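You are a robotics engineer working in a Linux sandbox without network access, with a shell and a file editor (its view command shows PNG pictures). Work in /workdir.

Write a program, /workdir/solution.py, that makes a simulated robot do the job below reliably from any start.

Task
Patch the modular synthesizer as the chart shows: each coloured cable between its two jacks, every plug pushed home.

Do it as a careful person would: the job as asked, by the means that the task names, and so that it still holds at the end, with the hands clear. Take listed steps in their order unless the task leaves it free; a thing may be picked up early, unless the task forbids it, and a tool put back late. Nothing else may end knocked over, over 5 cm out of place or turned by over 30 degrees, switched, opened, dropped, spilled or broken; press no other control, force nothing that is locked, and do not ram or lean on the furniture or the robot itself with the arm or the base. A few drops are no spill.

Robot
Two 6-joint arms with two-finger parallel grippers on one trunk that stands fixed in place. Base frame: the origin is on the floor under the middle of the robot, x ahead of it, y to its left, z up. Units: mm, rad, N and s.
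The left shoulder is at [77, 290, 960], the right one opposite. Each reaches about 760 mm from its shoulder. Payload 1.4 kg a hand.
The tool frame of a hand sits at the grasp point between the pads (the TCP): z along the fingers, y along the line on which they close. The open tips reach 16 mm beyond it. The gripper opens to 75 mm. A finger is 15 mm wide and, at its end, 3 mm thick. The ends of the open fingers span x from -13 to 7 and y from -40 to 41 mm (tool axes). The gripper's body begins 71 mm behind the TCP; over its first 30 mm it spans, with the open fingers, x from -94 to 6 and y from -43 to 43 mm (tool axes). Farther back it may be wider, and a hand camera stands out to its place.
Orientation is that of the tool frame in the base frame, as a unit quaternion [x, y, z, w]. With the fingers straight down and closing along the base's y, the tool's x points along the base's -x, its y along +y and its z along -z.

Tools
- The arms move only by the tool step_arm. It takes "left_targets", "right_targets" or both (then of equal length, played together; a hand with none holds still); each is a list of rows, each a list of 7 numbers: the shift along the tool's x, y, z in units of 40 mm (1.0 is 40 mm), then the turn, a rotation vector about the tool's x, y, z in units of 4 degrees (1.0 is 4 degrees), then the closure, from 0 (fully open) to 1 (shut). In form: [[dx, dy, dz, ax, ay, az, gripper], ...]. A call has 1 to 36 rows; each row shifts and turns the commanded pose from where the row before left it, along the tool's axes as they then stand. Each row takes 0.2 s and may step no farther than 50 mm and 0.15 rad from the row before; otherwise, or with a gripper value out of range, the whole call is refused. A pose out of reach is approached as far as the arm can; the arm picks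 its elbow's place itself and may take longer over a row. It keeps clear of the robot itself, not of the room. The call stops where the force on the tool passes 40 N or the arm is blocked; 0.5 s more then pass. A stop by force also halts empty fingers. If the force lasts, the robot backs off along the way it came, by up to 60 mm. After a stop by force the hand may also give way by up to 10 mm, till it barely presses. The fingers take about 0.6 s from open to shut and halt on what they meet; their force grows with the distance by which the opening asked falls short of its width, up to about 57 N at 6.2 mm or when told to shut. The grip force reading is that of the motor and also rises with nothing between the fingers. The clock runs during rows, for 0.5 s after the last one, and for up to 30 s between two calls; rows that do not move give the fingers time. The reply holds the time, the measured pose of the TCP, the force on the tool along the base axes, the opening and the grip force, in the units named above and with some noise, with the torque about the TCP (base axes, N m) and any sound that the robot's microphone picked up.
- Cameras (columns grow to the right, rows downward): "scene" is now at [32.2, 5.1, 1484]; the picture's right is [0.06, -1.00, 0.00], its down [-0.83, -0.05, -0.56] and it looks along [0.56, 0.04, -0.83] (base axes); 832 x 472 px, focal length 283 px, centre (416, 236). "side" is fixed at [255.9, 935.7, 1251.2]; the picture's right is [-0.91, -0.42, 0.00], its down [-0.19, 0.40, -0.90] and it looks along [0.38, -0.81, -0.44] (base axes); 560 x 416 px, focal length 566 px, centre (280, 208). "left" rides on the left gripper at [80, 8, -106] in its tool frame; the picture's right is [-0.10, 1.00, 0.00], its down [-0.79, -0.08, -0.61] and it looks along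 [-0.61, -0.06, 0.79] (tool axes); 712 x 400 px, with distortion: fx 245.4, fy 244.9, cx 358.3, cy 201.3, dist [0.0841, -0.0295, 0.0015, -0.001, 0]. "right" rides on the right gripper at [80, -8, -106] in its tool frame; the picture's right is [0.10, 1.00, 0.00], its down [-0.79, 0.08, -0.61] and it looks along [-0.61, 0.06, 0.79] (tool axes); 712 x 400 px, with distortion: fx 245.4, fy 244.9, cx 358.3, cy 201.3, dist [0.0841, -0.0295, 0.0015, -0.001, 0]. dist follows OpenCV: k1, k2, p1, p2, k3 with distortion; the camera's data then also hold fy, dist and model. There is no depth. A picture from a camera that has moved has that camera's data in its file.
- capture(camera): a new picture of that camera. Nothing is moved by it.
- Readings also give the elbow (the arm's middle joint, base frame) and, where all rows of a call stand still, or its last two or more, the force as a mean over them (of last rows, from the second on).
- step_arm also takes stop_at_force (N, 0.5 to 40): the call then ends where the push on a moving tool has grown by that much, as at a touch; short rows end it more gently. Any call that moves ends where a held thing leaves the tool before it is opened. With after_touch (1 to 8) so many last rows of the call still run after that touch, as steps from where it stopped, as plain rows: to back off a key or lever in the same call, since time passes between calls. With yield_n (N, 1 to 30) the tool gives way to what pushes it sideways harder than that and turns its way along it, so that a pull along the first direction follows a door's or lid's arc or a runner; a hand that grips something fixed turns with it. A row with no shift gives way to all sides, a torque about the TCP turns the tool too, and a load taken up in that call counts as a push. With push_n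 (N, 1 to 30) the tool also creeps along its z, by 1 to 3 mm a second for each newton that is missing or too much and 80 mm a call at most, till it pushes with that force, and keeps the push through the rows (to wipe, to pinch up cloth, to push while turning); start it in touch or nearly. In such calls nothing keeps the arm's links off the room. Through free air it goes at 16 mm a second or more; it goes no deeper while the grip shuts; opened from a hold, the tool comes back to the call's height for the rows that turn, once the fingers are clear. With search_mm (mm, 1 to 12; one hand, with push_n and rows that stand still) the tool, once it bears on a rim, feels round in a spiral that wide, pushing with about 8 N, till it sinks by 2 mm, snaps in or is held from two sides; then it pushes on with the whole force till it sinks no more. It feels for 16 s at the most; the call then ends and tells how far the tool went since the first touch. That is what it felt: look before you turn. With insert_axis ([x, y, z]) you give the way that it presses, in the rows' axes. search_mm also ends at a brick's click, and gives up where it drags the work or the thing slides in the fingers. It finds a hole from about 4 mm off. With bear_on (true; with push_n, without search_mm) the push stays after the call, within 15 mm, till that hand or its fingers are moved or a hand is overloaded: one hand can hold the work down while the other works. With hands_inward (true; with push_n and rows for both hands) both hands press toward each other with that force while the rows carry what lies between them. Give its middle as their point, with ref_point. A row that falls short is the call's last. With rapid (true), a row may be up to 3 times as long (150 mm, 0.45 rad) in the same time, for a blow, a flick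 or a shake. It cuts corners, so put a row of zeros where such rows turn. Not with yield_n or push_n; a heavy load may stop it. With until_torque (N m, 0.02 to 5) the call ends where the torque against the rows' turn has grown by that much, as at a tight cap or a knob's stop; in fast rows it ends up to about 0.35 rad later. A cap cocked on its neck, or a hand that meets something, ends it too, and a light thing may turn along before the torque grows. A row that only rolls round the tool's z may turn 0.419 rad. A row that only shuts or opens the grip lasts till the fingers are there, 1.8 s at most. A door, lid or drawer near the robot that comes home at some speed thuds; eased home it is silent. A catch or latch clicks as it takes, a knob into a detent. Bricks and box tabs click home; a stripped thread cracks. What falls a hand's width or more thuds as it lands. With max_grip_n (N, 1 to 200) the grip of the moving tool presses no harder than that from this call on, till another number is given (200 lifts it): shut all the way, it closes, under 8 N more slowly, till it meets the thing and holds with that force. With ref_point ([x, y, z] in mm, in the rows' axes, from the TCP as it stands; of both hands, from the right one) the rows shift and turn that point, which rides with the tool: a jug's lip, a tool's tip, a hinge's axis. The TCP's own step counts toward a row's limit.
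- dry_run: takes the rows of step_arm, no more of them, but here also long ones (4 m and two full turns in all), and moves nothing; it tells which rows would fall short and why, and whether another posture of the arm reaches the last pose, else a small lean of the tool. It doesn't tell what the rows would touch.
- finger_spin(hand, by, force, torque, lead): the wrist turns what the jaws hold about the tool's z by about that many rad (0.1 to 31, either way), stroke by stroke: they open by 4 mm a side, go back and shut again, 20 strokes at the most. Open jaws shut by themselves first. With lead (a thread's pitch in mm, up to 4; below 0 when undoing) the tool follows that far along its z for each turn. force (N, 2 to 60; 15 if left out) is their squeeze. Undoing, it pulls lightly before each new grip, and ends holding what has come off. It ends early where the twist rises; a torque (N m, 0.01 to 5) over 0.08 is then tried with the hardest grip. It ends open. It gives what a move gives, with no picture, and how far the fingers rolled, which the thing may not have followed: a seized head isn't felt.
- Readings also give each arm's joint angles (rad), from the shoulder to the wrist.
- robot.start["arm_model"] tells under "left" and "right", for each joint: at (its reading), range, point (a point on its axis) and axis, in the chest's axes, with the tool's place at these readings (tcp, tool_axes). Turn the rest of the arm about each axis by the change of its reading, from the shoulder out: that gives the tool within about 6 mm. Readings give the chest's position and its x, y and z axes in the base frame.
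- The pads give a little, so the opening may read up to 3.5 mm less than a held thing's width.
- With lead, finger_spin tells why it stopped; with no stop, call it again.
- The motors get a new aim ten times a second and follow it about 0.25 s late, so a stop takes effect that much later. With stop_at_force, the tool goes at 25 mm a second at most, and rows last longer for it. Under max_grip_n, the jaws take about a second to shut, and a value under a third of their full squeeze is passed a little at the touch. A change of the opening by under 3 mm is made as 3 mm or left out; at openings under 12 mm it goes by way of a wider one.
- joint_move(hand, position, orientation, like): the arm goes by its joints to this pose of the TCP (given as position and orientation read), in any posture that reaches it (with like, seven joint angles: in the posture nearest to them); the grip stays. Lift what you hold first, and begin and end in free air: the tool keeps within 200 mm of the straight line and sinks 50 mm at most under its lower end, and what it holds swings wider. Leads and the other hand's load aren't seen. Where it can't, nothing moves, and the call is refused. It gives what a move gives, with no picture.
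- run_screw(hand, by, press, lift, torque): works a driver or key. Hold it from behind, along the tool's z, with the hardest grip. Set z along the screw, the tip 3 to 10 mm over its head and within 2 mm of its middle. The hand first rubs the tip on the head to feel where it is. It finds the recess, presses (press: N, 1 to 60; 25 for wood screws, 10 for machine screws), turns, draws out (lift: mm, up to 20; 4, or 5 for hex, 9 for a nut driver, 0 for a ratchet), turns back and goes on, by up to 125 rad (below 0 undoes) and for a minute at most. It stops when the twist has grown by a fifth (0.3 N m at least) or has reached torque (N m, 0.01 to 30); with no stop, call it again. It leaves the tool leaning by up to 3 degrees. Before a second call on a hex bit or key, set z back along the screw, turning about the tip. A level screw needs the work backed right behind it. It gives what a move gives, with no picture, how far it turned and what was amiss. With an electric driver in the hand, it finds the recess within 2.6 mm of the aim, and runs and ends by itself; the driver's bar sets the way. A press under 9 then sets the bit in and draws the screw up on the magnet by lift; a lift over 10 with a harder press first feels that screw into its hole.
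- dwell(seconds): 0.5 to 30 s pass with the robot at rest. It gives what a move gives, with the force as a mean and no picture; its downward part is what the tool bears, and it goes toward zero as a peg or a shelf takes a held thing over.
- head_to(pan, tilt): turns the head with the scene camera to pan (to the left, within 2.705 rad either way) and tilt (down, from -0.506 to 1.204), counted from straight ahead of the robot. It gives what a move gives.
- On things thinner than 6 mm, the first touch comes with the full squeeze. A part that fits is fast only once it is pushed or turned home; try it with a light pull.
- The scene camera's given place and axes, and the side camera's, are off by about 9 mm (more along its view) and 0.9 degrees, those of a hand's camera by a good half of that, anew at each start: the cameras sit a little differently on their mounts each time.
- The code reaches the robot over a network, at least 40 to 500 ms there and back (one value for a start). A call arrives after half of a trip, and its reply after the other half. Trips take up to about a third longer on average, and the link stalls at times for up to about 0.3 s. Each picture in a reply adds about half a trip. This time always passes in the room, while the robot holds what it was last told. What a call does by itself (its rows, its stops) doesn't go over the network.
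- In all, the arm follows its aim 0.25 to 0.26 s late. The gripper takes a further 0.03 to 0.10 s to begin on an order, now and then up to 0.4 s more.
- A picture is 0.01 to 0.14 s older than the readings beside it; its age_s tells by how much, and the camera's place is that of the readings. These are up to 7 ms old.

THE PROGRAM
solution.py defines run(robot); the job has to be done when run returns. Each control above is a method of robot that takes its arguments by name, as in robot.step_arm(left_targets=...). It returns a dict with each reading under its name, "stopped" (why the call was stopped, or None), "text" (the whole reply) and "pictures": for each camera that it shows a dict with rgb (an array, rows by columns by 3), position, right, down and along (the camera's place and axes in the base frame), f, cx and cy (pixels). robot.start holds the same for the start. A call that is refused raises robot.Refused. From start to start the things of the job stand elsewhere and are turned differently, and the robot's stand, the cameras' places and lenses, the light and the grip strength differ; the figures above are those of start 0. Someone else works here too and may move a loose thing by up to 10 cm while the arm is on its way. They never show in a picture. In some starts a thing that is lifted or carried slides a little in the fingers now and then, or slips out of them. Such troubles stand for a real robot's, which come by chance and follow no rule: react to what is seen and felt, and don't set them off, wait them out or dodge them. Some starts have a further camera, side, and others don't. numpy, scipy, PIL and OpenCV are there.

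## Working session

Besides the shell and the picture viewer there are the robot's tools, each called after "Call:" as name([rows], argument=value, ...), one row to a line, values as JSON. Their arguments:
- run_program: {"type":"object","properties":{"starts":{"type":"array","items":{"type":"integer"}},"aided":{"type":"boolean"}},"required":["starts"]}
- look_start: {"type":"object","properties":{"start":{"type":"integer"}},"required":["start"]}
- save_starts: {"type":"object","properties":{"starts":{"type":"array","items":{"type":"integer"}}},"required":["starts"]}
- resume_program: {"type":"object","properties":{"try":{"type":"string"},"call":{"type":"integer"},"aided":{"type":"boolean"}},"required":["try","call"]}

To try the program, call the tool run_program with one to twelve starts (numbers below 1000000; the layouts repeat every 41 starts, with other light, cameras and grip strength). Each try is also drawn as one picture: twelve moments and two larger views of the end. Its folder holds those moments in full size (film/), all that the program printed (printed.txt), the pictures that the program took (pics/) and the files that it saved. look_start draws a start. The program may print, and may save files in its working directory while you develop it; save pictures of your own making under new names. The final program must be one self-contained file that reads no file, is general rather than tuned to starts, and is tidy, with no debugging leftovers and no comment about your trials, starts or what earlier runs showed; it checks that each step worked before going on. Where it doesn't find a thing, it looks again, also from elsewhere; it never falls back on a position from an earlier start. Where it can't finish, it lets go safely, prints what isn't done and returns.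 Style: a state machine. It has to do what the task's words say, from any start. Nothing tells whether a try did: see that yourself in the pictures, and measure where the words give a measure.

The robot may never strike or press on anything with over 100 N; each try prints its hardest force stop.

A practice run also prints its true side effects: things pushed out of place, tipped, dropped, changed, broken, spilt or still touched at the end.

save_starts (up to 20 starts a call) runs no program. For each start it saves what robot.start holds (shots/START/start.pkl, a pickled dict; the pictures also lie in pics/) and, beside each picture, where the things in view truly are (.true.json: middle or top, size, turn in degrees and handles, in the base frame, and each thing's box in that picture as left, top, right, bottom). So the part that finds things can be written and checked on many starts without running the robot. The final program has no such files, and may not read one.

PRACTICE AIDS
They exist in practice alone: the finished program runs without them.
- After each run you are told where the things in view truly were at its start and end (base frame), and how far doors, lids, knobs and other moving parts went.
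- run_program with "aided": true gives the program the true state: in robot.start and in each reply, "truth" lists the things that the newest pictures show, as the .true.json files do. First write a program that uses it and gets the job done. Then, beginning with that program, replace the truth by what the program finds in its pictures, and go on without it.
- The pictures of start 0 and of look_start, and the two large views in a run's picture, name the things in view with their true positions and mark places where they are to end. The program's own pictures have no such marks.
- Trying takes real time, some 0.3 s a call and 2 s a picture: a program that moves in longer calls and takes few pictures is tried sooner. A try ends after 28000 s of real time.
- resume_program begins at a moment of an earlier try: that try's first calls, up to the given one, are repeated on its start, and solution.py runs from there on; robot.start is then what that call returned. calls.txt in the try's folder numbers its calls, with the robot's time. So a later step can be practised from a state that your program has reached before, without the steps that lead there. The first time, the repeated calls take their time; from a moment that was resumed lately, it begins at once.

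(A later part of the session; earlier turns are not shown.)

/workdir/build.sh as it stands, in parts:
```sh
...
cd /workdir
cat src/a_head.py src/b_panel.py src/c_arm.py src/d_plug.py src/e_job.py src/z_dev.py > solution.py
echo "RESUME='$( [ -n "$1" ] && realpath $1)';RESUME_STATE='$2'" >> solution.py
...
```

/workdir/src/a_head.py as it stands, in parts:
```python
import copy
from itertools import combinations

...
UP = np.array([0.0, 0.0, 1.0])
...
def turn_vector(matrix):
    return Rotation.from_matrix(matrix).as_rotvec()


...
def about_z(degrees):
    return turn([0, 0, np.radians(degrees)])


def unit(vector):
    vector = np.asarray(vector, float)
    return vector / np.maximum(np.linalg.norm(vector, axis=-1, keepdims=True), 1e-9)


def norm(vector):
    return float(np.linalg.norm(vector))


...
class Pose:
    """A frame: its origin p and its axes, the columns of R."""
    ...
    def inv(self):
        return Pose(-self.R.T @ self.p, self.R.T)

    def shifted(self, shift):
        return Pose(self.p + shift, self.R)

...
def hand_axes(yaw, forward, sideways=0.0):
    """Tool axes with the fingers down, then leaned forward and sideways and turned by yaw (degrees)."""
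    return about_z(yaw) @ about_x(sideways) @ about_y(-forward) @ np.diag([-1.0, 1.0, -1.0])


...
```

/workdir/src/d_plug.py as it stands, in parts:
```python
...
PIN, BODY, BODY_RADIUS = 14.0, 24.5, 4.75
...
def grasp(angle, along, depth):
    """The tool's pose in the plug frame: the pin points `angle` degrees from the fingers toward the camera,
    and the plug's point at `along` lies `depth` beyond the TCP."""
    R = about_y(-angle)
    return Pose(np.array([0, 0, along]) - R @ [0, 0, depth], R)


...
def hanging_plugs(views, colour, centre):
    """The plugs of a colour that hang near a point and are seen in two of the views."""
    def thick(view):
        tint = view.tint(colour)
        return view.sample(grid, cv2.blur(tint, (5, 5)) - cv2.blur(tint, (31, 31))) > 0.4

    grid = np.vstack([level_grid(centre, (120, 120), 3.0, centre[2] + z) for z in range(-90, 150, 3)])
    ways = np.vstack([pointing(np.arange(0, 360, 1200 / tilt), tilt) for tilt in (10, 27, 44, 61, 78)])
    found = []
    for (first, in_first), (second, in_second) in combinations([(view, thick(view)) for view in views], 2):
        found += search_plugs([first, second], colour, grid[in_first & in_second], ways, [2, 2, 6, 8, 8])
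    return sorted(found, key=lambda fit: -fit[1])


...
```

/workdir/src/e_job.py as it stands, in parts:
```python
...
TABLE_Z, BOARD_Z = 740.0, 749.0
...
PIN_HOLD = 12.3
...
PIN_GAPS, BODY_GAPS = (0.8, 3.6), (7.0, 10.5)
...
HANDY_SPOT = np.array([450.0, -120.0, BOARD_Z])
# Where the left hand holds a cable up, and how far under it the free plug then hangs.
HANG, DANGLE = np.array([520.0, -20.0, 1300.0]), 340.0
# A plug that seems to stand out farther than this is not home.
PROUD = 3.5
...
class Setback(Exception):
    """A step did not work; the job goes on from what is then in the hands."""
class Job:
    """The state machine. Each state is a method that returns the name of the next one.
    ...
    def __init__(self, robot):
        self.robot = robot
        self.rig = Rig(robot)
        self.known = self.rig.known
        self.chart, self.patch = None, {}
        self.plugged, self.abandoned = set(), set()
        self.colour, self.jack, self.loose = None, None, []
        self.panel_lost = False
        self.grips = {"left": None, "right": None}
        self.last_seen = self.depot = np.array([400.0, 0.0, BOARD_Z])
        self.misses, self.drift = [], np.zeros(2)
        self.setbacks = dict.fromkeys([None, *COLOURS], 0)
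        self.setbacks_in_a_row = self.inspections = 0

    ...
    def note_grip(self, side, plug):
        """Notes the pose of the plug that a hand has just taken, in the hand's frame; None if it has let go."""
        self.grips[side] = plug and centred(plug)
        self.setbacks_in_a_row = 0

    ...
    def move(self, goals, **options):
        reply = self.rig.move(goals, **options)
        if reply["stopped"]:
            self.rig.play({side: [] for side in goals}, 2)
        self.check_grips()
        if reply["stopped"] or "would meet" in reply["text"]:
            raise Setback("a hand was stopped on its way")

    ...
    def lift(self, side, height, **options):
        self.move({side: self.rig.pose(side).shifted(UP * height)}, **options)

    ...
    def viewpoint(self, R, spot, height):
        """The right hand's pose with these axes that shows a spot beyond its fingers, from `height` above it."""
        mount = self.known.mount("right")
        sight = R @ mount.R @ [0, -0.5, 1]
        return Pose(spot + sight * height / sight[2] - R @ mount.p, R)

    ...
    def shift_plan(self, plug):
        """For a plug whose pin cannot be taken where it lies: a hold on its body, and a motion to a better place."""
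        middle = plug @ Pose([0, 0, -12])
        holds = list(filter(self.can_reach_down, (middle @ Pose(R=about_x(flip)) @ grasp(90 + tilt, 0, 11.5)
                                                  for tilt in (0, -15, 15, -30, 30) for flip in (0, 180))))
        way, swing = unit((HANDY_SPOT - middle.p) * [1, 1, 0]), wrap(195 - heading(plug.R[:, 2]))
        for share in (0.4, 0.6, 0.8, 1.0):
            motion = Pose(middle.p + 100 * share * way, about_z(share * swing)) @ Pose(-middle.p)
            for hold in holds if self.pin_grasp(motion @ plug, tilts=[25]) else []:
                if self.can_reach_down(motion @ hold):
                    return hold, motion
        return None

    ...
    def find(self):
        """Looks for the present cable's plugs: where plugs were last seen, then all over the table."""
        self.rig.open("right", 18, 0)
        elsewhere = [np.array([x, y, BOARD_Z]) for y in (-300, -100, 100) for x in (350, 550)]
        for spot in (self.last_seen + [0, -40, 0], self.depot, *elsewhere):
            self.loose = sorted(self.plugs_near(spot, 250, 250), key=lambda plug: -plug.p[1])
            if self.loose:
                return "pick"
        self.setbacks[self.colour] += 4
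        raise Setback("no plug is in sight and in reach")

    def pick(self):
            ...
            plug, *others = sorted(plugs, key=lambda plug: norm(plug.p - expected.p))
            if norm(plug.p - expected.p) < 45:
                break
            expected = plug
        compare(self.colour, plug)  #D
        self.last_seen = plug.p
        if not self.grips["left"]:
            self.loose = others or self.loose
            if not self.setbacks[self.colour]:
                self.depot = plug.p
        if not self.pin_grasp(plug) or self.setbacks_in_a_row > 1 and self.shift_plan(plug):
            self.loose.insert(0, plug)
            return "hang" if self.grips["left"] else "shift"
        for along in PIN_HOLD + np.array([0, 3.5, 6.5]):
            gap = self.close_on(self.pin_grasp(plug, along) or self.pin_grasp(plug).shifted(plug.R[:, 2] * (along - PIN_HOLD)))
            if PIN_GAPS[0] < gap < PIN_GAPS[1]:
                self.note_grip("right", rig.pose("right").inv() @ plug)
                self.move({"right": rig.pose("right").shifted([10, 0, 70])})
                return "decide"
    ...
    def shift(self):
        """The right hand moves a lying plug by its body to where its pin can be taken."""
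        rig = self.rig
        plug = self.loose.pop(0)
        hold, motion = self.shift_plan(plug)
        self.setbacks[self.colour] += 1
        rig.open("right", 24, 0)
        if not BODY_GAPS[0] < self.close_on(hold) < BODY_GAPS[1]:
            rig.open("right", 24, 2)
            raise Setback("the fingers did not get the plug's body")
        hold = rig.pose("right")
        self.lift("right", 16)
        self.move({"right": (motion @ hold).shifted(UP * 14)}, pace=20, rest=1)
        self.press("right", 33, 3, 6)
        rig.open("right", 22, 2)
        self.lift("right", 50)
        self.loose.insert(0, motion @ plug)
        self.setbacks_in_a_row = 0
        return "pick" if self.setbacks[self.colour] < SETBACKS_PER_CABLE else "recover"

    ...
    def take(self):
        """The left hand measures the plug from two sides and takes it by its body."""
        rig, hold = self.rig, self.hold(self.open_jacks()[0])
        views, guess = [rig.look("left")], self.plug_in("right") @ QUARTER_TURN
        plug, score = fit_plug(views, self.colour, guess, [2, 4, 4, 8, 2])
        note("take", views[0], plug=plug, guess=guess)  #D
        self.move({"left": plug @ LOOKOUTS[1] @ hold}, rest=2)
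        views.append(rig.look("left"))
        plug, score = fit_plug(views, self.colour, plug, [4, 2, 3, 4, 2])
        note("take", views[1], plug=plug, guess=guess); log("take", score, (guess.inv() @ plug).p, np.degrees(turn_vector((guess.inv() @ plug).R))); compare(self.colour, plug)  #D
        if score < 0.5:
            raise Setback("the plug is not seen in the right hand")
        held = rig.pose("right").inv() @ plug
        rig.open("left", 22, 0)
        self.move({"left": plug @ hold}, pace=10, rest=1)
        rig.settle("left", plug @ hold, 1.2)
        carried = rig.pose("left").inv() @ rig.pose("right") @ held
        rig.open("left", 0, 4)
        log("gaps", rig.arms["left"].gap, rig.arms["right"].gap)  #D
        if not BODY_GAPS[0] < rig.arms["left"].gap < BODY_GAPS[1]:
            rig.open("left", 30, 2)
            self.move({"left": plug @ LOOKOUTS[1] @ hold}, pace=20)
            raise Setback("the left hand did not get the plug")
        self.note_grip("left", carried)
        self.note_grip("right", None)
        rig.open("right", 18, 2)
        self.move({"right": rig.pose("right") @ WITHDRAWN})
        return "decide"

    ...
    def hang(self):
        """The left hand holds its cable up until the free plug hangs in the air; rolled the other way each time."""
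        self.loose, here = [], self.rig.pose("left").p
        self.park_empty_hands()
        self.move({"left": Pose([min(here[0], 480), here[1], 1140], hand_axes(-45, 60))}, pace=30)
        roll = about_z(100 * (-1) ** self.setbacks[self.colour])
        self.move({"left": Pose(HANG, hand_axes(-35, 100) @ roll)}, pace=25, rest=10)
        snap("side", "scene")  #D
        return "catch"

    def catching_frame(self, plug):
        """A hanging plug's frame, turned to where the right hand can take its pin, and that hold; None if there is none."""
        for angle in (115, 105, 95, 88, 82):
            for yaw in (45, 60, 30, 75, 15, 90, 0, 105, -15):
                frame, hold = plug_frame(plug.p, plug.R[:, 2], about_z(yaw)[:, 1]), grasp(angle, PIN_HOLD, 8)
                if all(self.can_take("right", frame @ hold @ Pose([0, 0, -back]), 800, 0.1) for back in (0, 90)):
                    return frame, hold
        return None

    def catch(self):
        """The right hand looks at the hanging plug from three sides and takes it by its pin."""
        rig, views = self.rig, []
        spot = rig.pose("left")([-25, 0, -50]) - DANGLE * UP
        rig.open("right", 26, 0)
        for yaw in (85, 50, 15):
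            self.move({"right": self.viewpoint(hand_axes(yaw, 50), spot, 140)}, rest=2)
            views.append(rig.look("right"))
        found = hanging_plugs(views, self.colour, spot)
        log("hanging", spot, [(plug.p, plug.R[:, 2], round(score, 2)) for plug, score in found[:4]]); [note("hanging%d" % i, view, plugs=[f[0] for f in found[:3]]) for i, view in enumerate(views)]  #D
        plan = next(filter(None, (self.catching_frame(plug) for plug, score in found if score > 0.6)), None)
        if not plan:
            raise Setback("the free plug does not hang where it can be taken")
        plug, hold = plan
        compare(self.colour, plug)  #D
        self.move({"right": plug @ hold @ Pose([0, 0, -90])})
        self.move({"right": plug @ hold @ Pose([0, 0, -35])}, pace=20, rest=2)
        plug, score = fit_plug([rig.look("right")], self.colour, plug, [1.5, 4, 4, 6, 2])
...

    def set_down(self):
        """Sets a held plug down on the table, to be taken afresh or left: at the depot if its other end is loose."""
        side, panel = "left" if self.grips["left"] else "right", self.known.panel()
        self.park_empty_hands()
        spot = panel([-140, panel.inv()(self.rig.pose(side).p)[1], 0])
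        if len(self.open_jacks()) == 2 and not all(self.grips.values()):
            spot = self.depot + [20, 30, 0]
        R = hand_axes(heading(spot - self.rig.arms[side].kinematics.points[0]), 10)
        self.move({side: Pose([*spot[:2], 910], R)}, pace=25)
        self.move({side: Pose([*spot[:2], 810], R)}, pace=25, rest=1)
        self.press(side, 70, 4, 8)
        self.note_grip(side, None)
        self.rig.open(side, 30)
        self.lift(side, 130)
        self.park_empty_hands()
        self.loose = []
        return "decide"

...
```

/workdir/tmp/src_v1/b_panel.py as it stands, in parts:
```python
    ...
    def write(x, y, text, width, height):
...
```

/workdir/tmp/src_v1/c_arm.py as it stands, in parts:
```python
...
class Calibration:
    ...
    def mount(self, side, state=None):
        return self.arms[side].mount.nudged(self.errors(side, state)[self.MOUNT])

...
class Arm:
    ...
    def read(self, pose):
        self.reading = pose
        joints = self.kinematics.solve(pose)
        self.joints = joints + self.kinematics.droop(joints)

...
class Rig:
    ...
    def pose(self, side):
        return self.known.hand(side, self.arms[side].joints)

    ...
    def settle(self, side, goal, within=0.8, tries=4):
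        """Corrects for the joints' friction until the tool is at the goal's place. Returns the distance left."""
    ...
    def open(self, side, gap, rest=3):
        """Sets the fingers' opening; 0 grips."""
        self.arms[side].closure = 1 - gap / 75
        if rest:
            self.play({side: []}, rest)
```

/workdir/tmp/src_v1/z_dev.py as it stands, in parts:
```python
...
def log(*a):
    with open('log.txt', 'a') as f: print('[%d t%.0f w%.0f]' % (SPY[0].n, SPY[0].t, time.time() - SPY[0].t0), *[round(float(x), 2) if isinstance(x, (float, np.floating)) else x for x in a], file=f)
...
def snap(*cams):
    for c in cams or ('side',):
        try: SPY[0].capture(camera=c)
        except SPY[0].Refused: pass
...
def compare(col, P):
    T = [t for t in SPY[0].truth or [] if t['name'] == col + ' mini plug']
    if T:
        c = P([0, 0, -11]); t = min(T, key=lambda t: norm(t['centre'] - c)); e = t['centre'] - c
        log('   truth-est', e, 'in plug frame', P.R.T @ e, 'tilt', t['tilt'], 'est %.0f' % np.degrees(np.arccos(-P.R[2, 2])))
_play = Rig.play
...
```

```bash
cd /workdir && W=230 bash tmp/L 30 220 56 112 | grep -v lying; for s in 2071 220 5026 9046; do echo $s; grep -A8 "\] close " runs/030_start$s/log.txt | grep -E "close|truth|caught" | sed -E 's/ t[0-9]+ w[0-9]+//; s/ +/ /g; s/truth-est//' | paste - - - | cut -c1-200 | head -9; done
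```

```text
[58 t108] gap 2.0 [-0.85 -0.86 -3.33]
[59 t109] ===== decide green
[59 t109] ===== present green
[59 t109] station [566.11 87.66 848.25] [ 0.22 0.84 -0.5 ]
[60 t113] ===== take green
[63 t116] take 0.99 [1.73 0.02 6.93] [-0.45 0.1 -0. ]
[63 t116] truth-est [ 3.11 3.14 -0.85] in plug frame [-2.13 2.88 -2.73] tilt 56 est 56
[66 t120] gaps 8.4 2.0
[68 t123] ===== decide green
[68 t123] ===== hang green
[73 t136] ===== catch green
[79 t147] hanging [468.38 -13.06 942.56] [(array([531.55, -45.76, 955.09]), array([ 0.01, -0.02, -1. ]), 0.99), (array([533.51, -44.13, 953.58]), array([ 0.07, 0.04, -1. ]), 0.78), (array([531.77, -45.21, 954.41]), array([ 0.01, -
[79 t147] truth-est [ 3.52 2.55 -3.09] in plug frame [-4.32 -0.63 3.06] tilt 2 est 1
[82 t155] close 0.98 [0.31 0.08 1.17] [-1. 0. 0.03] [ 0.71 0.71 -0.04]
[82 t155] truth-est [ 3.7 1.81 -2.91] in plug frame [-3.92 -1.31 2.89] tilt 2 est 1
[88 t162] caught 8.4
[91 t166] SETBACK catch the fingers did not get the hanging plug's pin
[93 t166] ===== recover green
[95 t171] ===== decide green
[95 t171] ===== hang green
[100 t183] ===== catch green
[105 t192] # step_arm {} ['right hand out of reach, approached as far as the arm can: row 4 (row 4: the arm would meet the other arm; short by 12.0 mm and 0.105 rad)']
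[105 t192] SETBACK catch a hand was stopped on its way
[107 t192] ===== recover green
[109 t198] ===== decide green
[109 t198] ===== hang green
2071
[73] close 0.98 [-0.1 -0.35 0.2 ] [-1. 0. 0.03] [ 0.7 0.7 -0.08]	[73]  [ 0.69 -6.25 -4.01] in plug frame [ 3.73 -4.91 4.19] tilt 2 est 3	[76] caught 8.5
[111] close 0.79 [ 0.34 1.14 -1.42] [-1. -0. -0.09] [0.71 0.71 0.02]	[111]  [ 1.33 -6.29 -5.85] in plug frame [ 3.11 -5.51 5.96] tilt 2 est 4	[114] caught 8.4
[178] close 0.6 [ 0.99 1.07 -3.08] [-0.91 -0. -0.42] [ 0.4 0.9 -0.15]	[178]  [ 5.09 -6.44 -5.53] in plug frame [-1.28 0.6 9.8 ] tilt 59 est 62	[181] caught 8.6
[216] close 0.6 [ 1.26 2.33 -6.25] [-1. -0. -0.09] [ 0.18 0.98 -0.08]	[216]  [ 5.89 -8.19 -4.91] in plug frame [5.77 0.89 9.58] tilt 59 est 59	[219] caught 8.6
[368] close 0.77 [ 0.82 2.39 -4.02] [-1. 0. 0.03] [ 0.5 0.87 -0. ]	[368]  [ 1.62 -6.17 -4.57] in plug frame [ 4.68 -4.38 4.53] tilt 2 est 2	[371] caught 8.5
[406] close 0.73 [ 0.43 1.1 -2.75] [-1. 0. 0.03] [0.71 0.71 0.02]	[406]  [ 0.01 -7.57 -4.42] in plug frame [ 5.6 -5.36 4.1 ] tilt 2 est 3	[410] caught 8.5
[475] close 0.67 [ 0.17 -2.46 1.39] [-1. -0. -0.09] [ 1. -0. 0.04]	[475]  [ 1.39 -2.37 -2.71] in plug frame [-1.52 -2.38 2.63] tilt 2 est 3	[478] caught 2.0
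[588] close 0.67 [ 0.37 1.12 -0.67] [-1. -0. -0.09] [0.5 0.87 0.03]	[588]  [ 1.63 -6.57 -4.02] in plug frame [ 4.63 -4.64 4.35] tilt 2 est 3	[591] caught 8.3
[626] close 0.8 [0.28 0.47 0.79] [-1. -0. -0.09] [0.71 0.71 0.01]	[626]  [ 1.02 -6.16 -3.78] in plug frame [ 3.33 -5.18 3.91] tilt 2 est 5	[629] caught 8.0
220
[82] close 0.98 [0.31 0.08 1.17] [-1. 0. 0.03] [ 0.71 0.71 -0.04]	[82]  [ 3.7 1.81 -2.91] in plug frame [-3.92 -1.31 2.89] tilt 2 est 1	[88] caught 8.4
[123] close 0.63 [-0.17 1.18 3.36] [-0.97 -0. -0.26] [0.71 0.69 0.15]	[123]  [6.17 4.13 0.08] in plug frame [-7.23 -1.41 -0.92] tilt 2 est 7	[129] caught 2.0
[237] close 0.9 [ 0.19 -1.29 3.17] [-1. -0. -0.09] [0.26 0.97 0.04]	[237]  [ 3.98 5.11 -0.74] in plug frame [-6. -2.52 0.5 ] tilt 2 est 2	[239] caught 0.0
[274] close 0.53 [0.48 1.23 2.44] [-0.97 -0. -0.26] [0.71 0.69 0.15]	[274]  [ 6.25 3.61 -0.33] in plug frame [-6.96 -1.85 -0.53] tilt 2 est 7	[277] caught 2.0
[408] close 0.99 [0.27 0.28 0.56] [-1. 0. 0.03] [ 0.71 0.71 -0.06]	[408]  [ 3.89 1.74 -1.49] in plug frame [-4.02 -1.5 1.4 ] tilt 2 est 2	[411] caught 8.4
[446] close 0.82 [0.51 0.89 0.85] [-1. -0. -0.09] [0.71 0.71 0.03]	[446]  [ 3.71 2.2 -1.16] in plug frame [-4.24 -1.09 0.89] tilt 2 est 4	[450] caught 2.0
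[566] close 0.67 [ 0.37 -1.85 -0.62] [-1. -0. -0.09] [0.86 0.49 0.15]	[566]  [ 4.11 3.09 -2.57] in plug frame [-4.94 0.56 2.89] tilt 2 est 4	[570] caught 8.4
[605] close 0.89 [ 0.53 -0.94 -2.04] [-1. -0. -0.09] [0.71 0.71 0.06]	[605]  [ 4.6 2.97 -2.95] in plug frame [-5.42 -1.15 2.82] tilt 2 est 1	[608] caught 0.0
[671] close 0.93 [ 0.53 -1.58 -0.9 ] [-1. -0. -0.09] [0.71 0.71 0.03]	[671]  [ 5.4 3.38 -2.26] in plug frame [-6.32 -1.4 1.95] tilt 2 est 3	[673] caught 0.0
5026
[71] close 0.81 [ 0.53 1.52 -0.81] [-1. -0. -0.09] [0.5 0.87 0. ]	[71]  [ 2.35 3.66 -0.31] in plug frame [-4.36 -0.2 -0.06] tilt 2 est 5	[74] caught 2.1
[164] close 0.94 [ 0.4 0.9 -1.62] [-1. 0. 0.03] [ 0.71 0.71 -0.07]	[164]  [ 2.86 2.1 -0.77] in plug frame [-3.53 -0.54 0.65] tilt 2 est 2	[168] caught 8.4
[203] close 0.51 [ 0.08 0.37 -0.55] [-1. -0. -0.09] [0.71 0.7 0.09]	[203]  [ 0.53 1.21 -0.29] in plug frame [-1.23 0.46 0.32] tilt 2 est 3	[206] caught 2.1
[301] close 0.97 [ 0.19 0.97 -0.43] [-1. 0. 0.03] [ 0.7 0.7 -0.08]	[301]  [2.96 3.45 0.15] in plug frame [-4.52 0.35 -0.37] tilt 2 est 3	[304] caught 7.8
[339] close 0.6 [ 0.27 0.73 -2.04] [-1. -0. -0.09] [0.71 0.7 0.12]	[339]  [1.52 1.58 0.28] in plug frame [-2.2 0.05 -0.22] tilt 2 est 4	[342] caught 8.2
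[584] close 0.99 [ 0.34 0.51 -2.56] [-1. 0. 0.03] [ 0.71 0.71 -0.05]	[584]  [ 2.41 2.61 -2.23] in plug frame [-3.59 0.13 2.17] tilt 2 est 1	[587] caught 8.2
[622] close 0.88 [ 0.48 1.79 -1.85] [-1. -0. -0.09] [0.71 0.7 0. ]	[622]  [ 0.99 1.47 -2.59] in plug frame [-1.95 0.25 2.45] tilt 2 est 5	[625] caught 8.4
[716] close 0.95 [ 0.28 0.77 -0.31] [-1. -0. -0.09] [ 0.71 0.71 -0.04]	[716]  [ 3.86 4.29 -1.49] in plug frame [-5.91 0.3 0.76] tilt 2 est 7	[719] caught 1.9
[822] close 0.99 [-0.03 0.69 0.02] [-1. 0. 0.03] [ 0.71 0.71 -0.07]	[822]  [ 3.96 4.14 -0.93] in plug frame [-5.76 0.13 0.74] tilt 2 est 2	[825] caught 0.0
9046
[73] close 0.94 [-0.18 -3.54 3.18] [-1. 0. 0.03] [1. 0. 0.03]	[73]  [1.56 0.21 1.71] in plug frame [-1.67 0.25 -1.6 ] tilt 2 est 4	[78] caught 2.2
[166] close 0.96 [-0.1 -0.61 3.95] [-1. 0. 0.03] [ 0.71 0.71 -0.05]	[166]  [2.69 0.19 1.23] in plug frame [-2.01 -1.77 -1.26] tilt 2 est 1	[170] caught 2.2
[269] close 0.84 [ 0.13 -0.88 3.98] [-1. -0. -0.09] [0.5 0.87 0.04]	[269]  [2.22 1.64 0.78] in plug frame [-2.49 -1.1 -0.91] tilt 2 est 3	[272] caught 2.2
[355] close 0.87 [0.34 0.12 1.04] [-1. 0. 0.03] [0.5 0.87 0.01]	[355]  [ 1.62 0.32 -0.21] in plug frame [-1.08 -1.25 0.25] tilt 2 est 3	[360] caught 2.2
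[458] close 0.9 [0.19 0.45 0.01] [-1. 0. 0.03] [ 0.5 0.87 -0. ]	[458]  [ 0.88 -0.41 -1.17] in plug frame [-0.04 -0.95 1.19] tilt 2 est 2	[461] caught 8.3
[496] close 0.75 [0.43 0.42 1.12] [-1. -0. -0.09] [0.71 0.7 0.05]	[496]  [ 2.5 -0.38 -1.1 ] in plug frame [-1.54 -2.06 0.99] tilt 2 est 3	[499] caught 2.2
```

```bash
cd /workdir && ls runs/030_start220/p_0[789]* runs/030_start220/p_1[0-3]* | grep png | sed 's/.*p_//' | tr '\n' ' '; python3 - <<'EOF'
import cv2,numpy as np
d='runs/030_start220/'
def g(n): 
    im=cv2.imread(d+n); return cv2.resize(im,(640,360))
import glob
def f(c): return glob.glob(d+'p_%03d_*.png'%c)[0].split('/')[-1]
ims=[g(f(c)) for c in (73,100,75,77,79,82)]
ims+= [cv2.resize(cv2.imread(d+f(c))[100:280,200:520],(640,360),interpolation=cv2.INTER_CUBIC) for c in (89,130,240)]
cv2.imwrite('tmp/a.png',np.vstack([np.hstack(ims[i:i+3]) for i in (0,3,6)]))
EOF
```

```text
072_side.png 073_scene.png 075_right.png 077_right.png 079_right.png 082_right.png 089_right.png 092_side.png 093_scene.png 099_side.png 1009_left.png 100_scene.png 1013_left.png 1015_left.png 1017_left.png 1020_side.png 1021_scene.png 102_right.png 104_right.png 106_side.png 107_scene.png 113_side.png 114_scene.png 116_right.png 118_right.png 120_right.png 123_right.png 130_right.png 134_left.png 137_left.png 
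```

View /workdir/tmp/a.png

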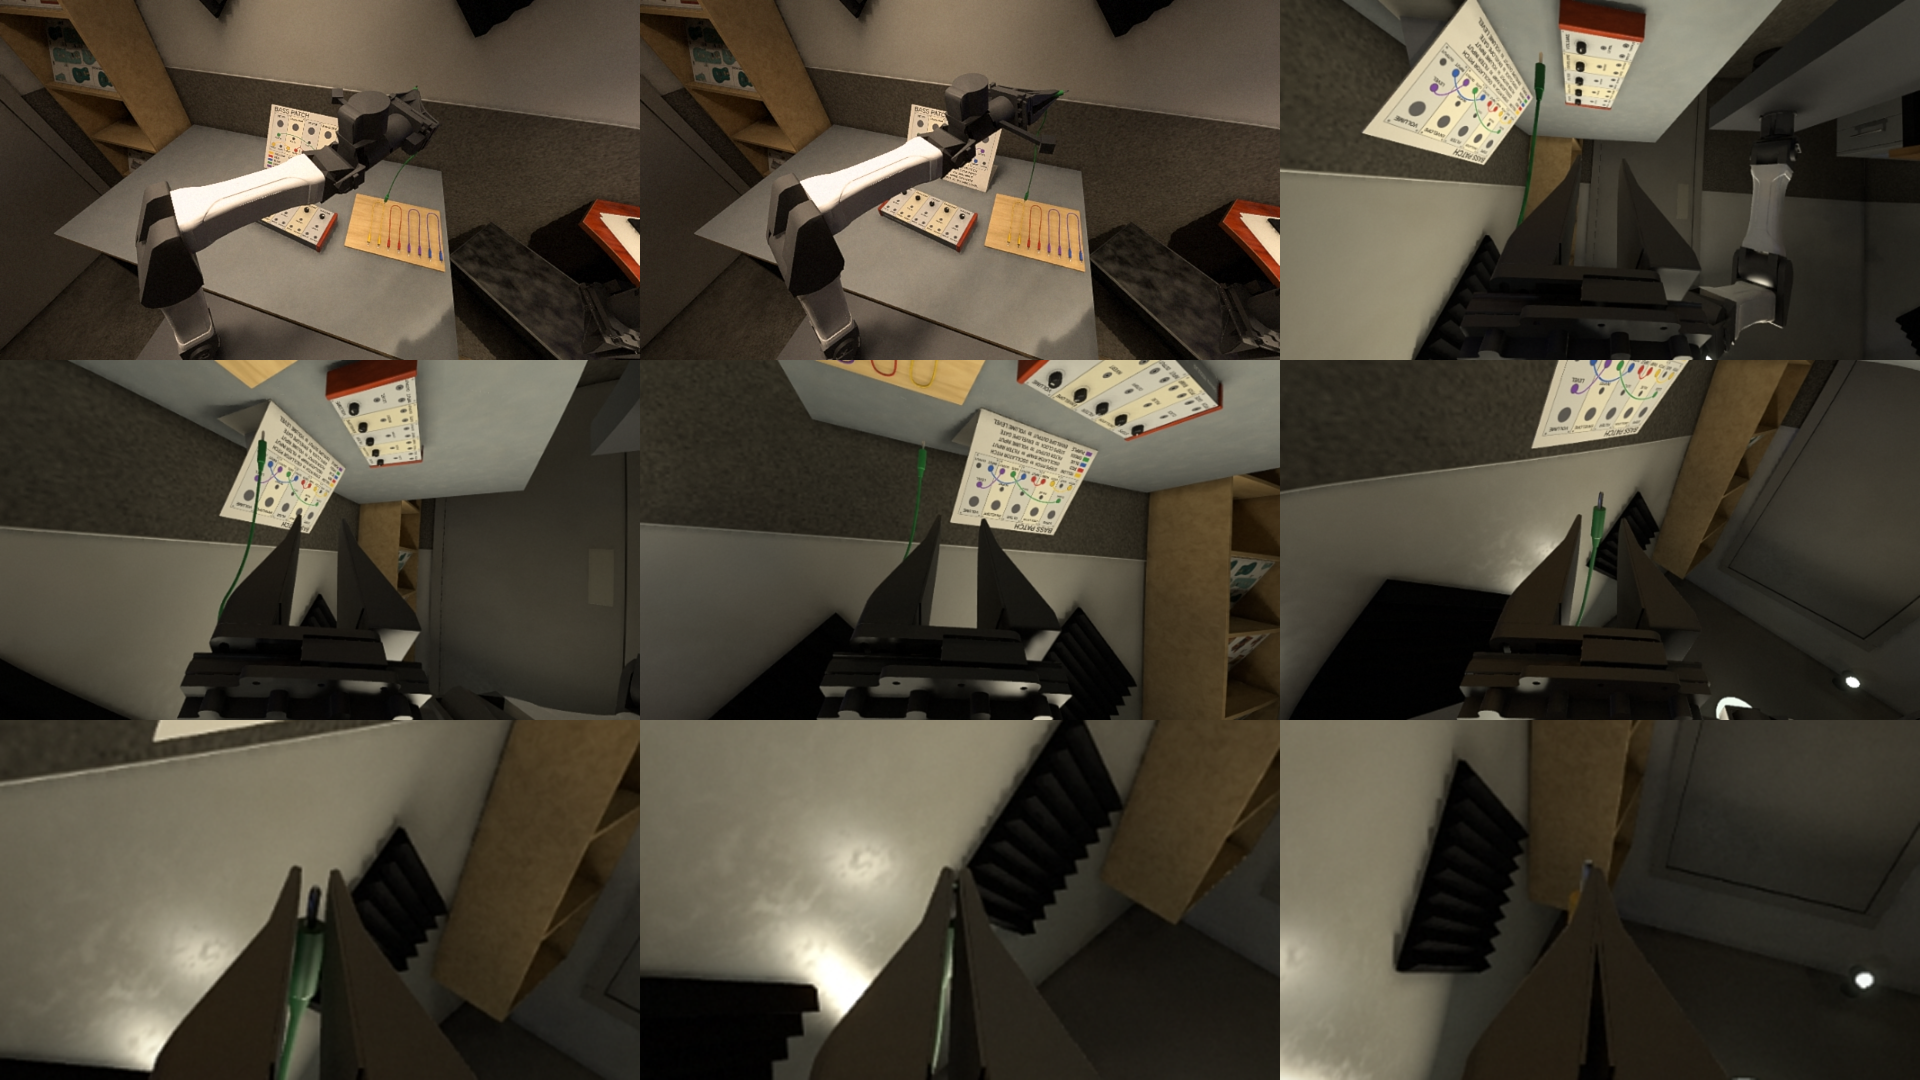

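```bash
cd /workdir && python3 - <<'EOF'
import re,glob,cv2,numpy as np
ims=[]
for s in (220,2071,5026):
    d=f'runs/030_start{s}/'; L=open(d+'log.txt').read().split('\n'); k=0
    for i,l in enumerate(L):
        if '] close ' in l:
            v=lambda t:np.array([float(x) for x in t.split()])
            c=int(l[1:].split()[0]); de=v(re.findall(r'\[([^\]]*)\]',l)[1]); sc=float(l.split()[4])
            a=v(re.findall(r'\[([^\]]*)\]',L[i-1])[2]); b=v(re.findall(r'\[([^\]]*)\]',L[i+1])[2])
            cl=[x for x in L[i:i+6] if 'caught' in x]
            if not cl: continue
            g=cl[0].split()[-1]; c2=int(cl[0][1:].split()[0])+1
            if k<8:
                print(s,c,sc,'moved',np.round(b+de-a,1),g,end=' | ')
                A=cv2.imread(d+'p_%03d_right.png'%c)[110:260,305:415];B=cv2.imread(d+'p_%03d_right.png'%c2)[110:260,305:415]
                im=cv2.resize(np.vstack([A,B]),None,fx=2,fy=1.6,interpolation=cv2.INTER_CUBIC); im=np.uint8(255*(im/255.)**0.6); cv2.putText(im,f'{s}:{c} {sc} g{g}',(2,14),0,0.5,(0,255,255),1); ims.append(im)
            k+=1
    print()
cv2.imwrite('tmp/a.png',np.vstack([np.hstack(ims[i:i+8]) for i in (0,8,16)]))
EOF
```

```text
220 82 0.98 moved [ 0.7 -0.6  1. ] 8.4 | 220 123 0.63 moved [1.4 0.4 1. ] 2.0 | 220 237 0.9 moved [-0. -0.  0.] 0.0 | 220 274 0.53 moved [-0.1  0.4 -0. ] 2.0 | 220 408 0.99 moved [-0.   0.1 -0. ] 8.4 | 220 446 0.82 moved [0.7 0.8 0.1] 2.0 | 220 566 0.67 moved [ 0.1 -0.5 -0.1] 8.4 | 220 605 0.89 moved [ 0.   0.1 -0. ] 0.0 | 
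2071 73 0.98 moved [ 0.7 -0.6  0. ] 8.5 | 2071 111 0.79 moved [-0.   0.1  0.9] 8.4 | 2071 178 0.6 moved [ 0. -0. -0.] 8.6 | 2071 216 0.6 moved [-0. -0. -0.] 8.6 | 2071 368 0.77 moved [-0.   0.3 -0.2] 8.5 | 2071 406 0.73 moved [ 0.7 -0.5 -0.2] 8.5 | 2071 475 0.67 moved [ 0.   0.1 -0.1] 2.0 | 2071 588 0.67 moved [1.3 0.3 0.1] 8.3 | 
5026 71 0.81 moved [-0.   0.3 -0. ] 2.1 | 5026 164 0.94 moved [ 0.   0.2 -0. ] 8.4 | 5026 203 0.51 moved [ 1.4 -0.3  1. ] 2.1 | 5026 301 0.97 moved [0.  0.3 0. ] 7.8 | 5026 339 0.6 moved [ 0.  -0.3 -0. ] 8.2 | 5026 584 0.99 moved [0.  0.1 1. ] 8.2 | 5026 622 0.88 moved [1.3 0.1 1.1] 8.4 | 5026 716 0.95 moved [-0.1 -0.   1. ] 1.9 | 
```

View /workdir/tmp/a.png

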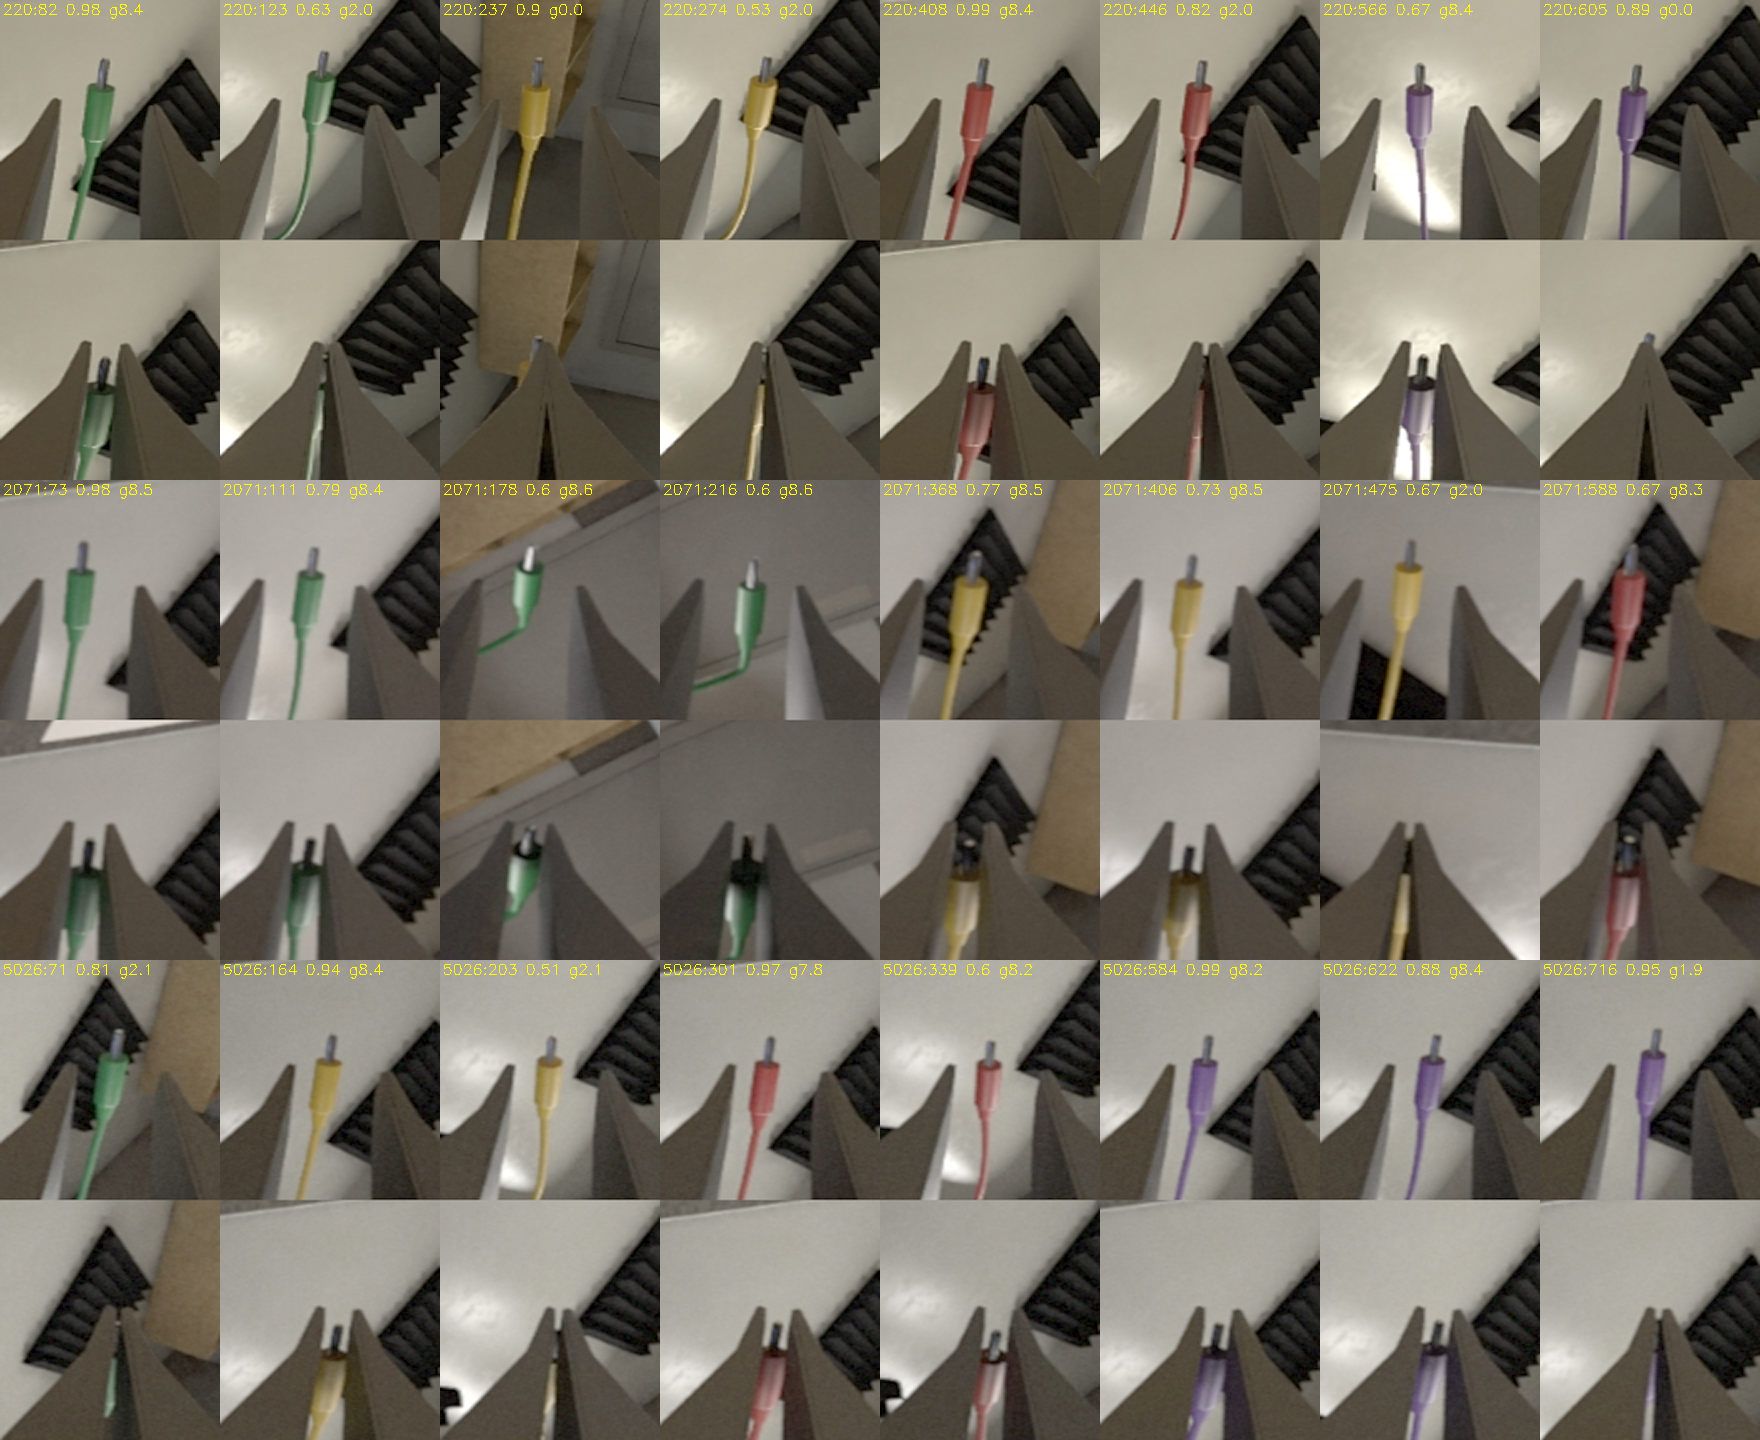

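```bash
cd /workdir && grep -h "\] hanging" runs/030_*/log.txt | sed -E 's/.*hanging \[[^]]*\] \[\(array\(//; s/\), array\(/ /; s/\), ([0-9.]+)\).*/ \1/; s/ +/ /g' | awk '{printf "%s | ", $0; if (NR%2==0) print ""}'; W=150 bash tmp/L 30 5026 345 470 "=====|take|gap|SETB|lying" | head -50
```

```text
[530.59, -43.94, 960.22] [-0.03, -0.04, -1. ] 0.93 | [ 561.98, -6.69, 1029.45] [-0.04, -0.05, -1. ] 0.89 | 
[535.81, -67.59, 981.42] [ 0.47, -0.74, -0.48] 0.99 | [ 577.68, -31.53, 1013.9 ] [ 0.81, -0.28, -0.52] 0.93 | 
[525.54, -62.17, 963.76] [ 0.07, -0.01, -1. ] 0.99 | [568.71, -16.39, 991.76] [ 0.06, 0.02, -1. ] 0.9 | 
[528.31, 6.87, 962.07] [-0.05, -0.02, -1. ] 0.78 | [532.31, -45.32, 959.36] [-0.03, -0.06, -1. ] 0.93 | 
[ 559.76, -6.33, 1032.57] [-0.06, -0.05, -1. ] 0.86 | [538.24, -34.21, 976.77] [-0.01, -0.03, -1. ] 0.93 | 
[536.23, -27.94, 976.3 ] [-0.02, -0.02, -1. ] 0.94 | [531.77, -45.42, 954.93] [ 0.05, 0.02, -1. ] 0.96 | 
[ 564.99, -9.89, 1034.19] [-0.05, -0.05, -1. ] 0.94 | [527.26, -0.81, 948.78] [-0.05, -0.09, -0.99] 0.97 | 
[529.87, 3.24, 950.41] [-0.01, -0.08, -1. ] 0.94 | [529.66, -47.88, 953.54] [ 0.06, 0.02, -1. ] 0.98 | 
[ 566.01, -7.03, 1030.38] [ 0.1 , 0.06, -0.99] 0.94 | [ 563.65, -3.19, 1029.05] [ 0.21, 0.06, -0.98] 0.85 | 
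[ 555.42, -7.58, 1026.03] [ 0.19, 0.08, -0.98] 0.83 | [531.55, -45.76, 955.09] [ 0.01, -0.02, -1. ] 0.99 | 
[ 564.64, -13.37, 1030.34] [-0.08, -0.06, -0.99] 0.97 | [525.78, -48.92, 956.91] [-0.01, -0.04, -1. ] 0.97 | 
[ 559.01, -11.56, 1031.77] [-0.09, -0.08, -0.99] 0.94 | [526.41, -52.08, 952.06] [-0. , -0.05, -1. ] 0.99 | 
[ 563.67, -13.67, 1024.99] [-0.05, -0.03, -1. ] 0.96 | [ 566.74, -17.71, 1017.15] [ 0.02, 0.11, -0.99] 0.88 | 
[ 569.9 , -23.15, 1012.89] [-0.01, -0.02, -1. ] 0.98 | [ 570.52, -30.43, 1021.36] [-0.04, -0.03, -1. ] 0.98 | 
[ 572.87, -30.81, 1021.46] [-0.03, -0.02, -1. ] 0.98 | [523.49, -54.83, 946.41] [ 0.13, 0.02, -0.99] 1.0 | 
[ 560.57, -11.63, 1027.67] [-0.05, -0.05, -1. ] 0.89 | [ 544.18, -11.6 , 1025.69] [-0.07, -0.09, -0.99] 0.93 | 
[522.7 , -51.81, 950.53] [-0.03, -0.09, -1. ] 0.9 | [527.73, -49.73, 950.16] [-0.01, -0.04, -1. ] 0.91 | 
[ 562.41, -12.91, 1025.73] [-0.05, 0.06, -1. ] 0.9 | [525.33, -50.28, 952.43] [-0.03, -0.04, -1. ] 0.9 | 
[ 564.91, -13.07, 1028.65] [-0.04, 0.08, -1. ] 0.88 | [528.03, -50.87, 949.68] [ 0. , -0.02, -1. ] 0.96 | 
[ 562.56, -17.86, 1023.72] [-0.07, -0.04, -1. ] 0.96 | [533.84, -9.61, 953.23] [-0.09, -0.08, -0.99] 0.95 | 
[522.29, -56.97, 949.96] [-0.01, -0.02, -1. ] 0.99 | [ 563.06, -13.75, 1023.05] [-0.02, 0.07, -1. ] 0.96 | 
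[528.11, -71.94, 983.33] [-0.14, -0.96, -0.25] 0.98 | [523.94, -72.88, 986.57] [-0.05, -0.96, -0.27] 0.97 | 
[528.31, 15.18, 986.77] [-0.42, 0.76, -0.49] 0.98 | [524.73, -46.7 , 957.79] [ 0.08, 0.1 , -0.99] 0.98 | 
[523.69, -49.91, 956.71] [ 0. , -0.02, -1. ] 0.99 | [522.85, -51.36, 955.18] [-0.01, -0.06, -1. ] 0.98 | 
[522.76, -50.65, 950.28] [ 0.08, 0.01, -1. ] 0.99 | [519.91, -56.4 , 942.23] [ 0.08, 0. , -1. ] 1.0 | 
[ 557.67, -20.71, 1021.21] [-0.04, -0.01, -1. ] 0.99 | [345 t668] SETBACK catch the fingers did not get the hanging plug's pin
[347 t668] ===== recover red
[349 t676] ===== decide red
[349 t676] ===== hang red
[354 t687] ===== catch red
[359 t698] SETBACK catch a hand was stopped on its way
[361 t698] ===== recover red
[363 t704] ===== decide red
[363 t704] ===== set_down red
[370 t723] ===== decide red
[370 t723] ===== find red
[372 t727] lying [465.74 6.77 754. ] 55.54 0.98 True
[372 t727] lying [504.88 211.15 754. ] 178.69 0.5 False
[372 t727] lying [399.12 -49.67 754.01] -131.57 0.46 False
[372 t727] ===== pick red
[374 t730] lying [466.92 7.89 754.01] 53.51 1.0 True
[374 t730] lying [522.07 27.49 754. ] -26.88 0.48 True
[374 t730] lying [501.63 -33.68 754. ] 13.44 0.43 True
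[374 t730] ===== shift red
[380 t740] gap 8.4 [-3.61 0.78 -4.67]
[385 t750] ===== pick red
[387 t754] lying [457.4 -20.1 754. ] 97.28 1.0 True
[387 t754] lying [410.44 -40.89 754.01] -131.07 0.44 False
[387 t754] lying [517.99 35.07 754. ] 102.83 0.43 True
[387 t754] ===== shift red
[394 t768] gap 8.4 [ 1.37 -0.61 -0.46]
[399 t776] ===== pick red
[401 t780] lying [472.1 -1.97 754. ] 75.34 1.0 True
[401 t780] lying [395.71 -55.71 754. ] -133.05 0.47 False
[401 t780] lying [527.32 -14.5 754. ] 44.57 0.45 True
[403 t782] lying [472.05 -1.41 754. ] 72.57 1.0 True
[403 t782] lying [516.67 40.54 753.99] 104.0 0.44 True
[403 t782] lying [433.25 -9.75 754. ] -131.47 0.4 True
[403 t782] ===== shift red
[410 t794] gap 8.4 [-4.13 -0.83 -2.82]
[415 t803] ===== pick red
[417 t808] lying [449.88 3.4 754. ] 50.33 0.63 True
[417 t808] lying [438.6 -51.34 754.01] -162.62 0.44 True
[417 t808] lying [484.43 40.5 754. ] 149.96 0.43 True
[419 t811] lying [431.98 -15.82 754. ] -125.97 0.85 True
[419 t811] lying [501.35 -26.76 754. ] 21.72 0.44 True
[419 t811] lying [514.23 14.91 754. ] 73.83 0.42 True
[425 t821] gap 6.1 [-2.69 -0.08 -2.12]
[434 t832] gap 4.2 [-2.22 0.52 -2.32]
[442 t843] gap 2.1 [-0.7 -0.61 -3.23]
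[443 t844] ===== decide red
[443 t844] ===== present red
[444 t848] ===== take red
[447 t851] take 0.4 [ 2.59 -5.18 5.63] [4.85 0.77 0.04]
[447 t851] SETBACK take the plug is not seen in the right hand
```

```bash
cd /workdir && python3 - <<'EOF'
p='src/e_job.py'; s=open(p).read()
def rep(a,b,n=1):
    global s
    assert s.count(a)>=1,a
    assert n!=1 or s.count(a)==1,a
    s=s.replace(a,b)
rep('''# Where the left hand holds a cable up, and how far under it the free plug then hangs.
HANG, DANGLE = np.array([520.0, -20.0, 1300.0]), 340.0
''','''# Where the left hand holds a cable up, and about where the free plug then hangs.
HOLD_UP, DANGLE = np.array([510.0, -10.0, 1310.0]), np.array([530.0, -20.0, 990.0])
''')
rep('Pose(HANG, hand_axes','Pose(HOLD_UP, hand_axes')
rep('''grasp(angle, PIN_HOLD, 8)''','''grasp(angle, PIN + 3, 6)''')
rep('''        spot = rig.pose("left")([-25, 0, -50]) - DANGLE * UP
''','')
rep('''self.viewpoint(hand_axes(yaw, 50), spot, 140)''','''self.viewpoint(hand_axes(yaw, 62), DANGLE, 80)''')
rep('for yaw in (85, 50, 15):','for yaw in (85, 55, 20):')
rep('hanging_plugs(views, self.colour, spot)','hanging_plugs(views, self.colour, DANGLE)')
rep('log("hanging", spot, ','log("hanging", ')
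a=s.index('''        if score < 0.5:
            raise Setback("the hanging plug is no longer'''); b=s.index('    def set_down(self):')
s=s[:a]+'''        for _ in range(4 if score > 0.4 else 0):
            self.move({"right": plug @ hold}, pace=10, rest=1)
            rig.settle("right", plug @ hold, 1.2)
            rig.open("right", 0, 4)
            gap = rig.arms["right"].gap
            log("caught", gap); snap("right")  #D
            if PIN_GAPS[0] < gap < PIN_GAPS[1]:
                self.note_grip("right", rig.pose("right").inv() @ plug)
                self.move({"left": Pose(plug.p + [0, 180, 170], hand_axes(-20, 45))}, pace=25)
                return "decide"
            rig.open("right", 26, 4)
            sight = unit(plug.p - (rig.pose("right") @ self.known.mount("right")).p)
            plug = plug.shifted(sight * (7 if gap <= PIN_GAPS[0] else -5))
        self.move({"right": plug @ hold @ Pose([0, 0, -90])})
        raise Setback("the fingers did not get the hanging plug's pin")

'''+s[b:]
rep('''        self.last_seen = self.depot = np.array([400.0, 0.0, BOARD_Z])
''','''        self.last_seen, self.lanes = np.array([400.0, 0.0, BOARD_Z]), {}
''')
rep('''(self.last_seen + [0, -40, 0], self.depot, *elsewhere)''','''(self.last_seen + [0, -40, 0], *elsewhere)''')
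rep('''            if not self.setbacks[self.colour]:
                self.depot = plug.p
''','''            self.lanes.setdefault(self.colour, plug.p)
''')
rep('''to be taken afresh or left: at the depot if its other end is loose."""''','''to be taken afresh or left: on the cleared board if its other end is loose."""''')
rep('''            spot = self.depot + [20, 30, 0]
''','''            spot = self.last_seen = np.mean(list(self.lanes.values()), axis=0) - [0, 15, 0]
''')
rep('''        for share in (0.4, 0.6, 0.8, 1.0):
            motion = Pose(middle.p + 100 * share * way, about_z(share * swing)) @ Pose(-middle.p)
''','''        for share, distance in product((1.0, 0.7, 0.4), (40, 70, 100)):
            motion = Pose(middle.p + distance * way, about_z(share * swing)) @ Pose(-middle.p)
''')
rep('''        self.lift("right", 16)
''','''        self.lift("right", 16)
        if norm(turn_vector(motion.R)) > 0.7:
            # Drawn forward at the end, the plug has its cable straight behind it and does not spring back.
            self.move({"right": (motion @ hold).shifted(45 * UP - 90 * (motion @ plug).R[:, 2])}, pace=20)
''')
open(p,'w').write(s)
p='src/a_head.py'; s=open(p).read()
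rep('import combinations','import combinations, product')
open(p,'w').write(s)
p='src/d_plug.py'; s=open(p).read()
rep('range(-90, 150, 3)','range(-120, 120, 3)')
open(p,'w').write(s)
EOF
cat >> tmp/force_catch.py <<'EOF'
import random as _r
_hang=Job.hang
def hang2(self):
    self.setbacks[self.colour]+=_r.Random(os.urandom(8)).randint(0,1)
    return _hang(self)
Job.hang=hang2
EOF
cp tmp/force_catch.py tmp/extra.py; ./build.sh
```

```text
(no output)
```

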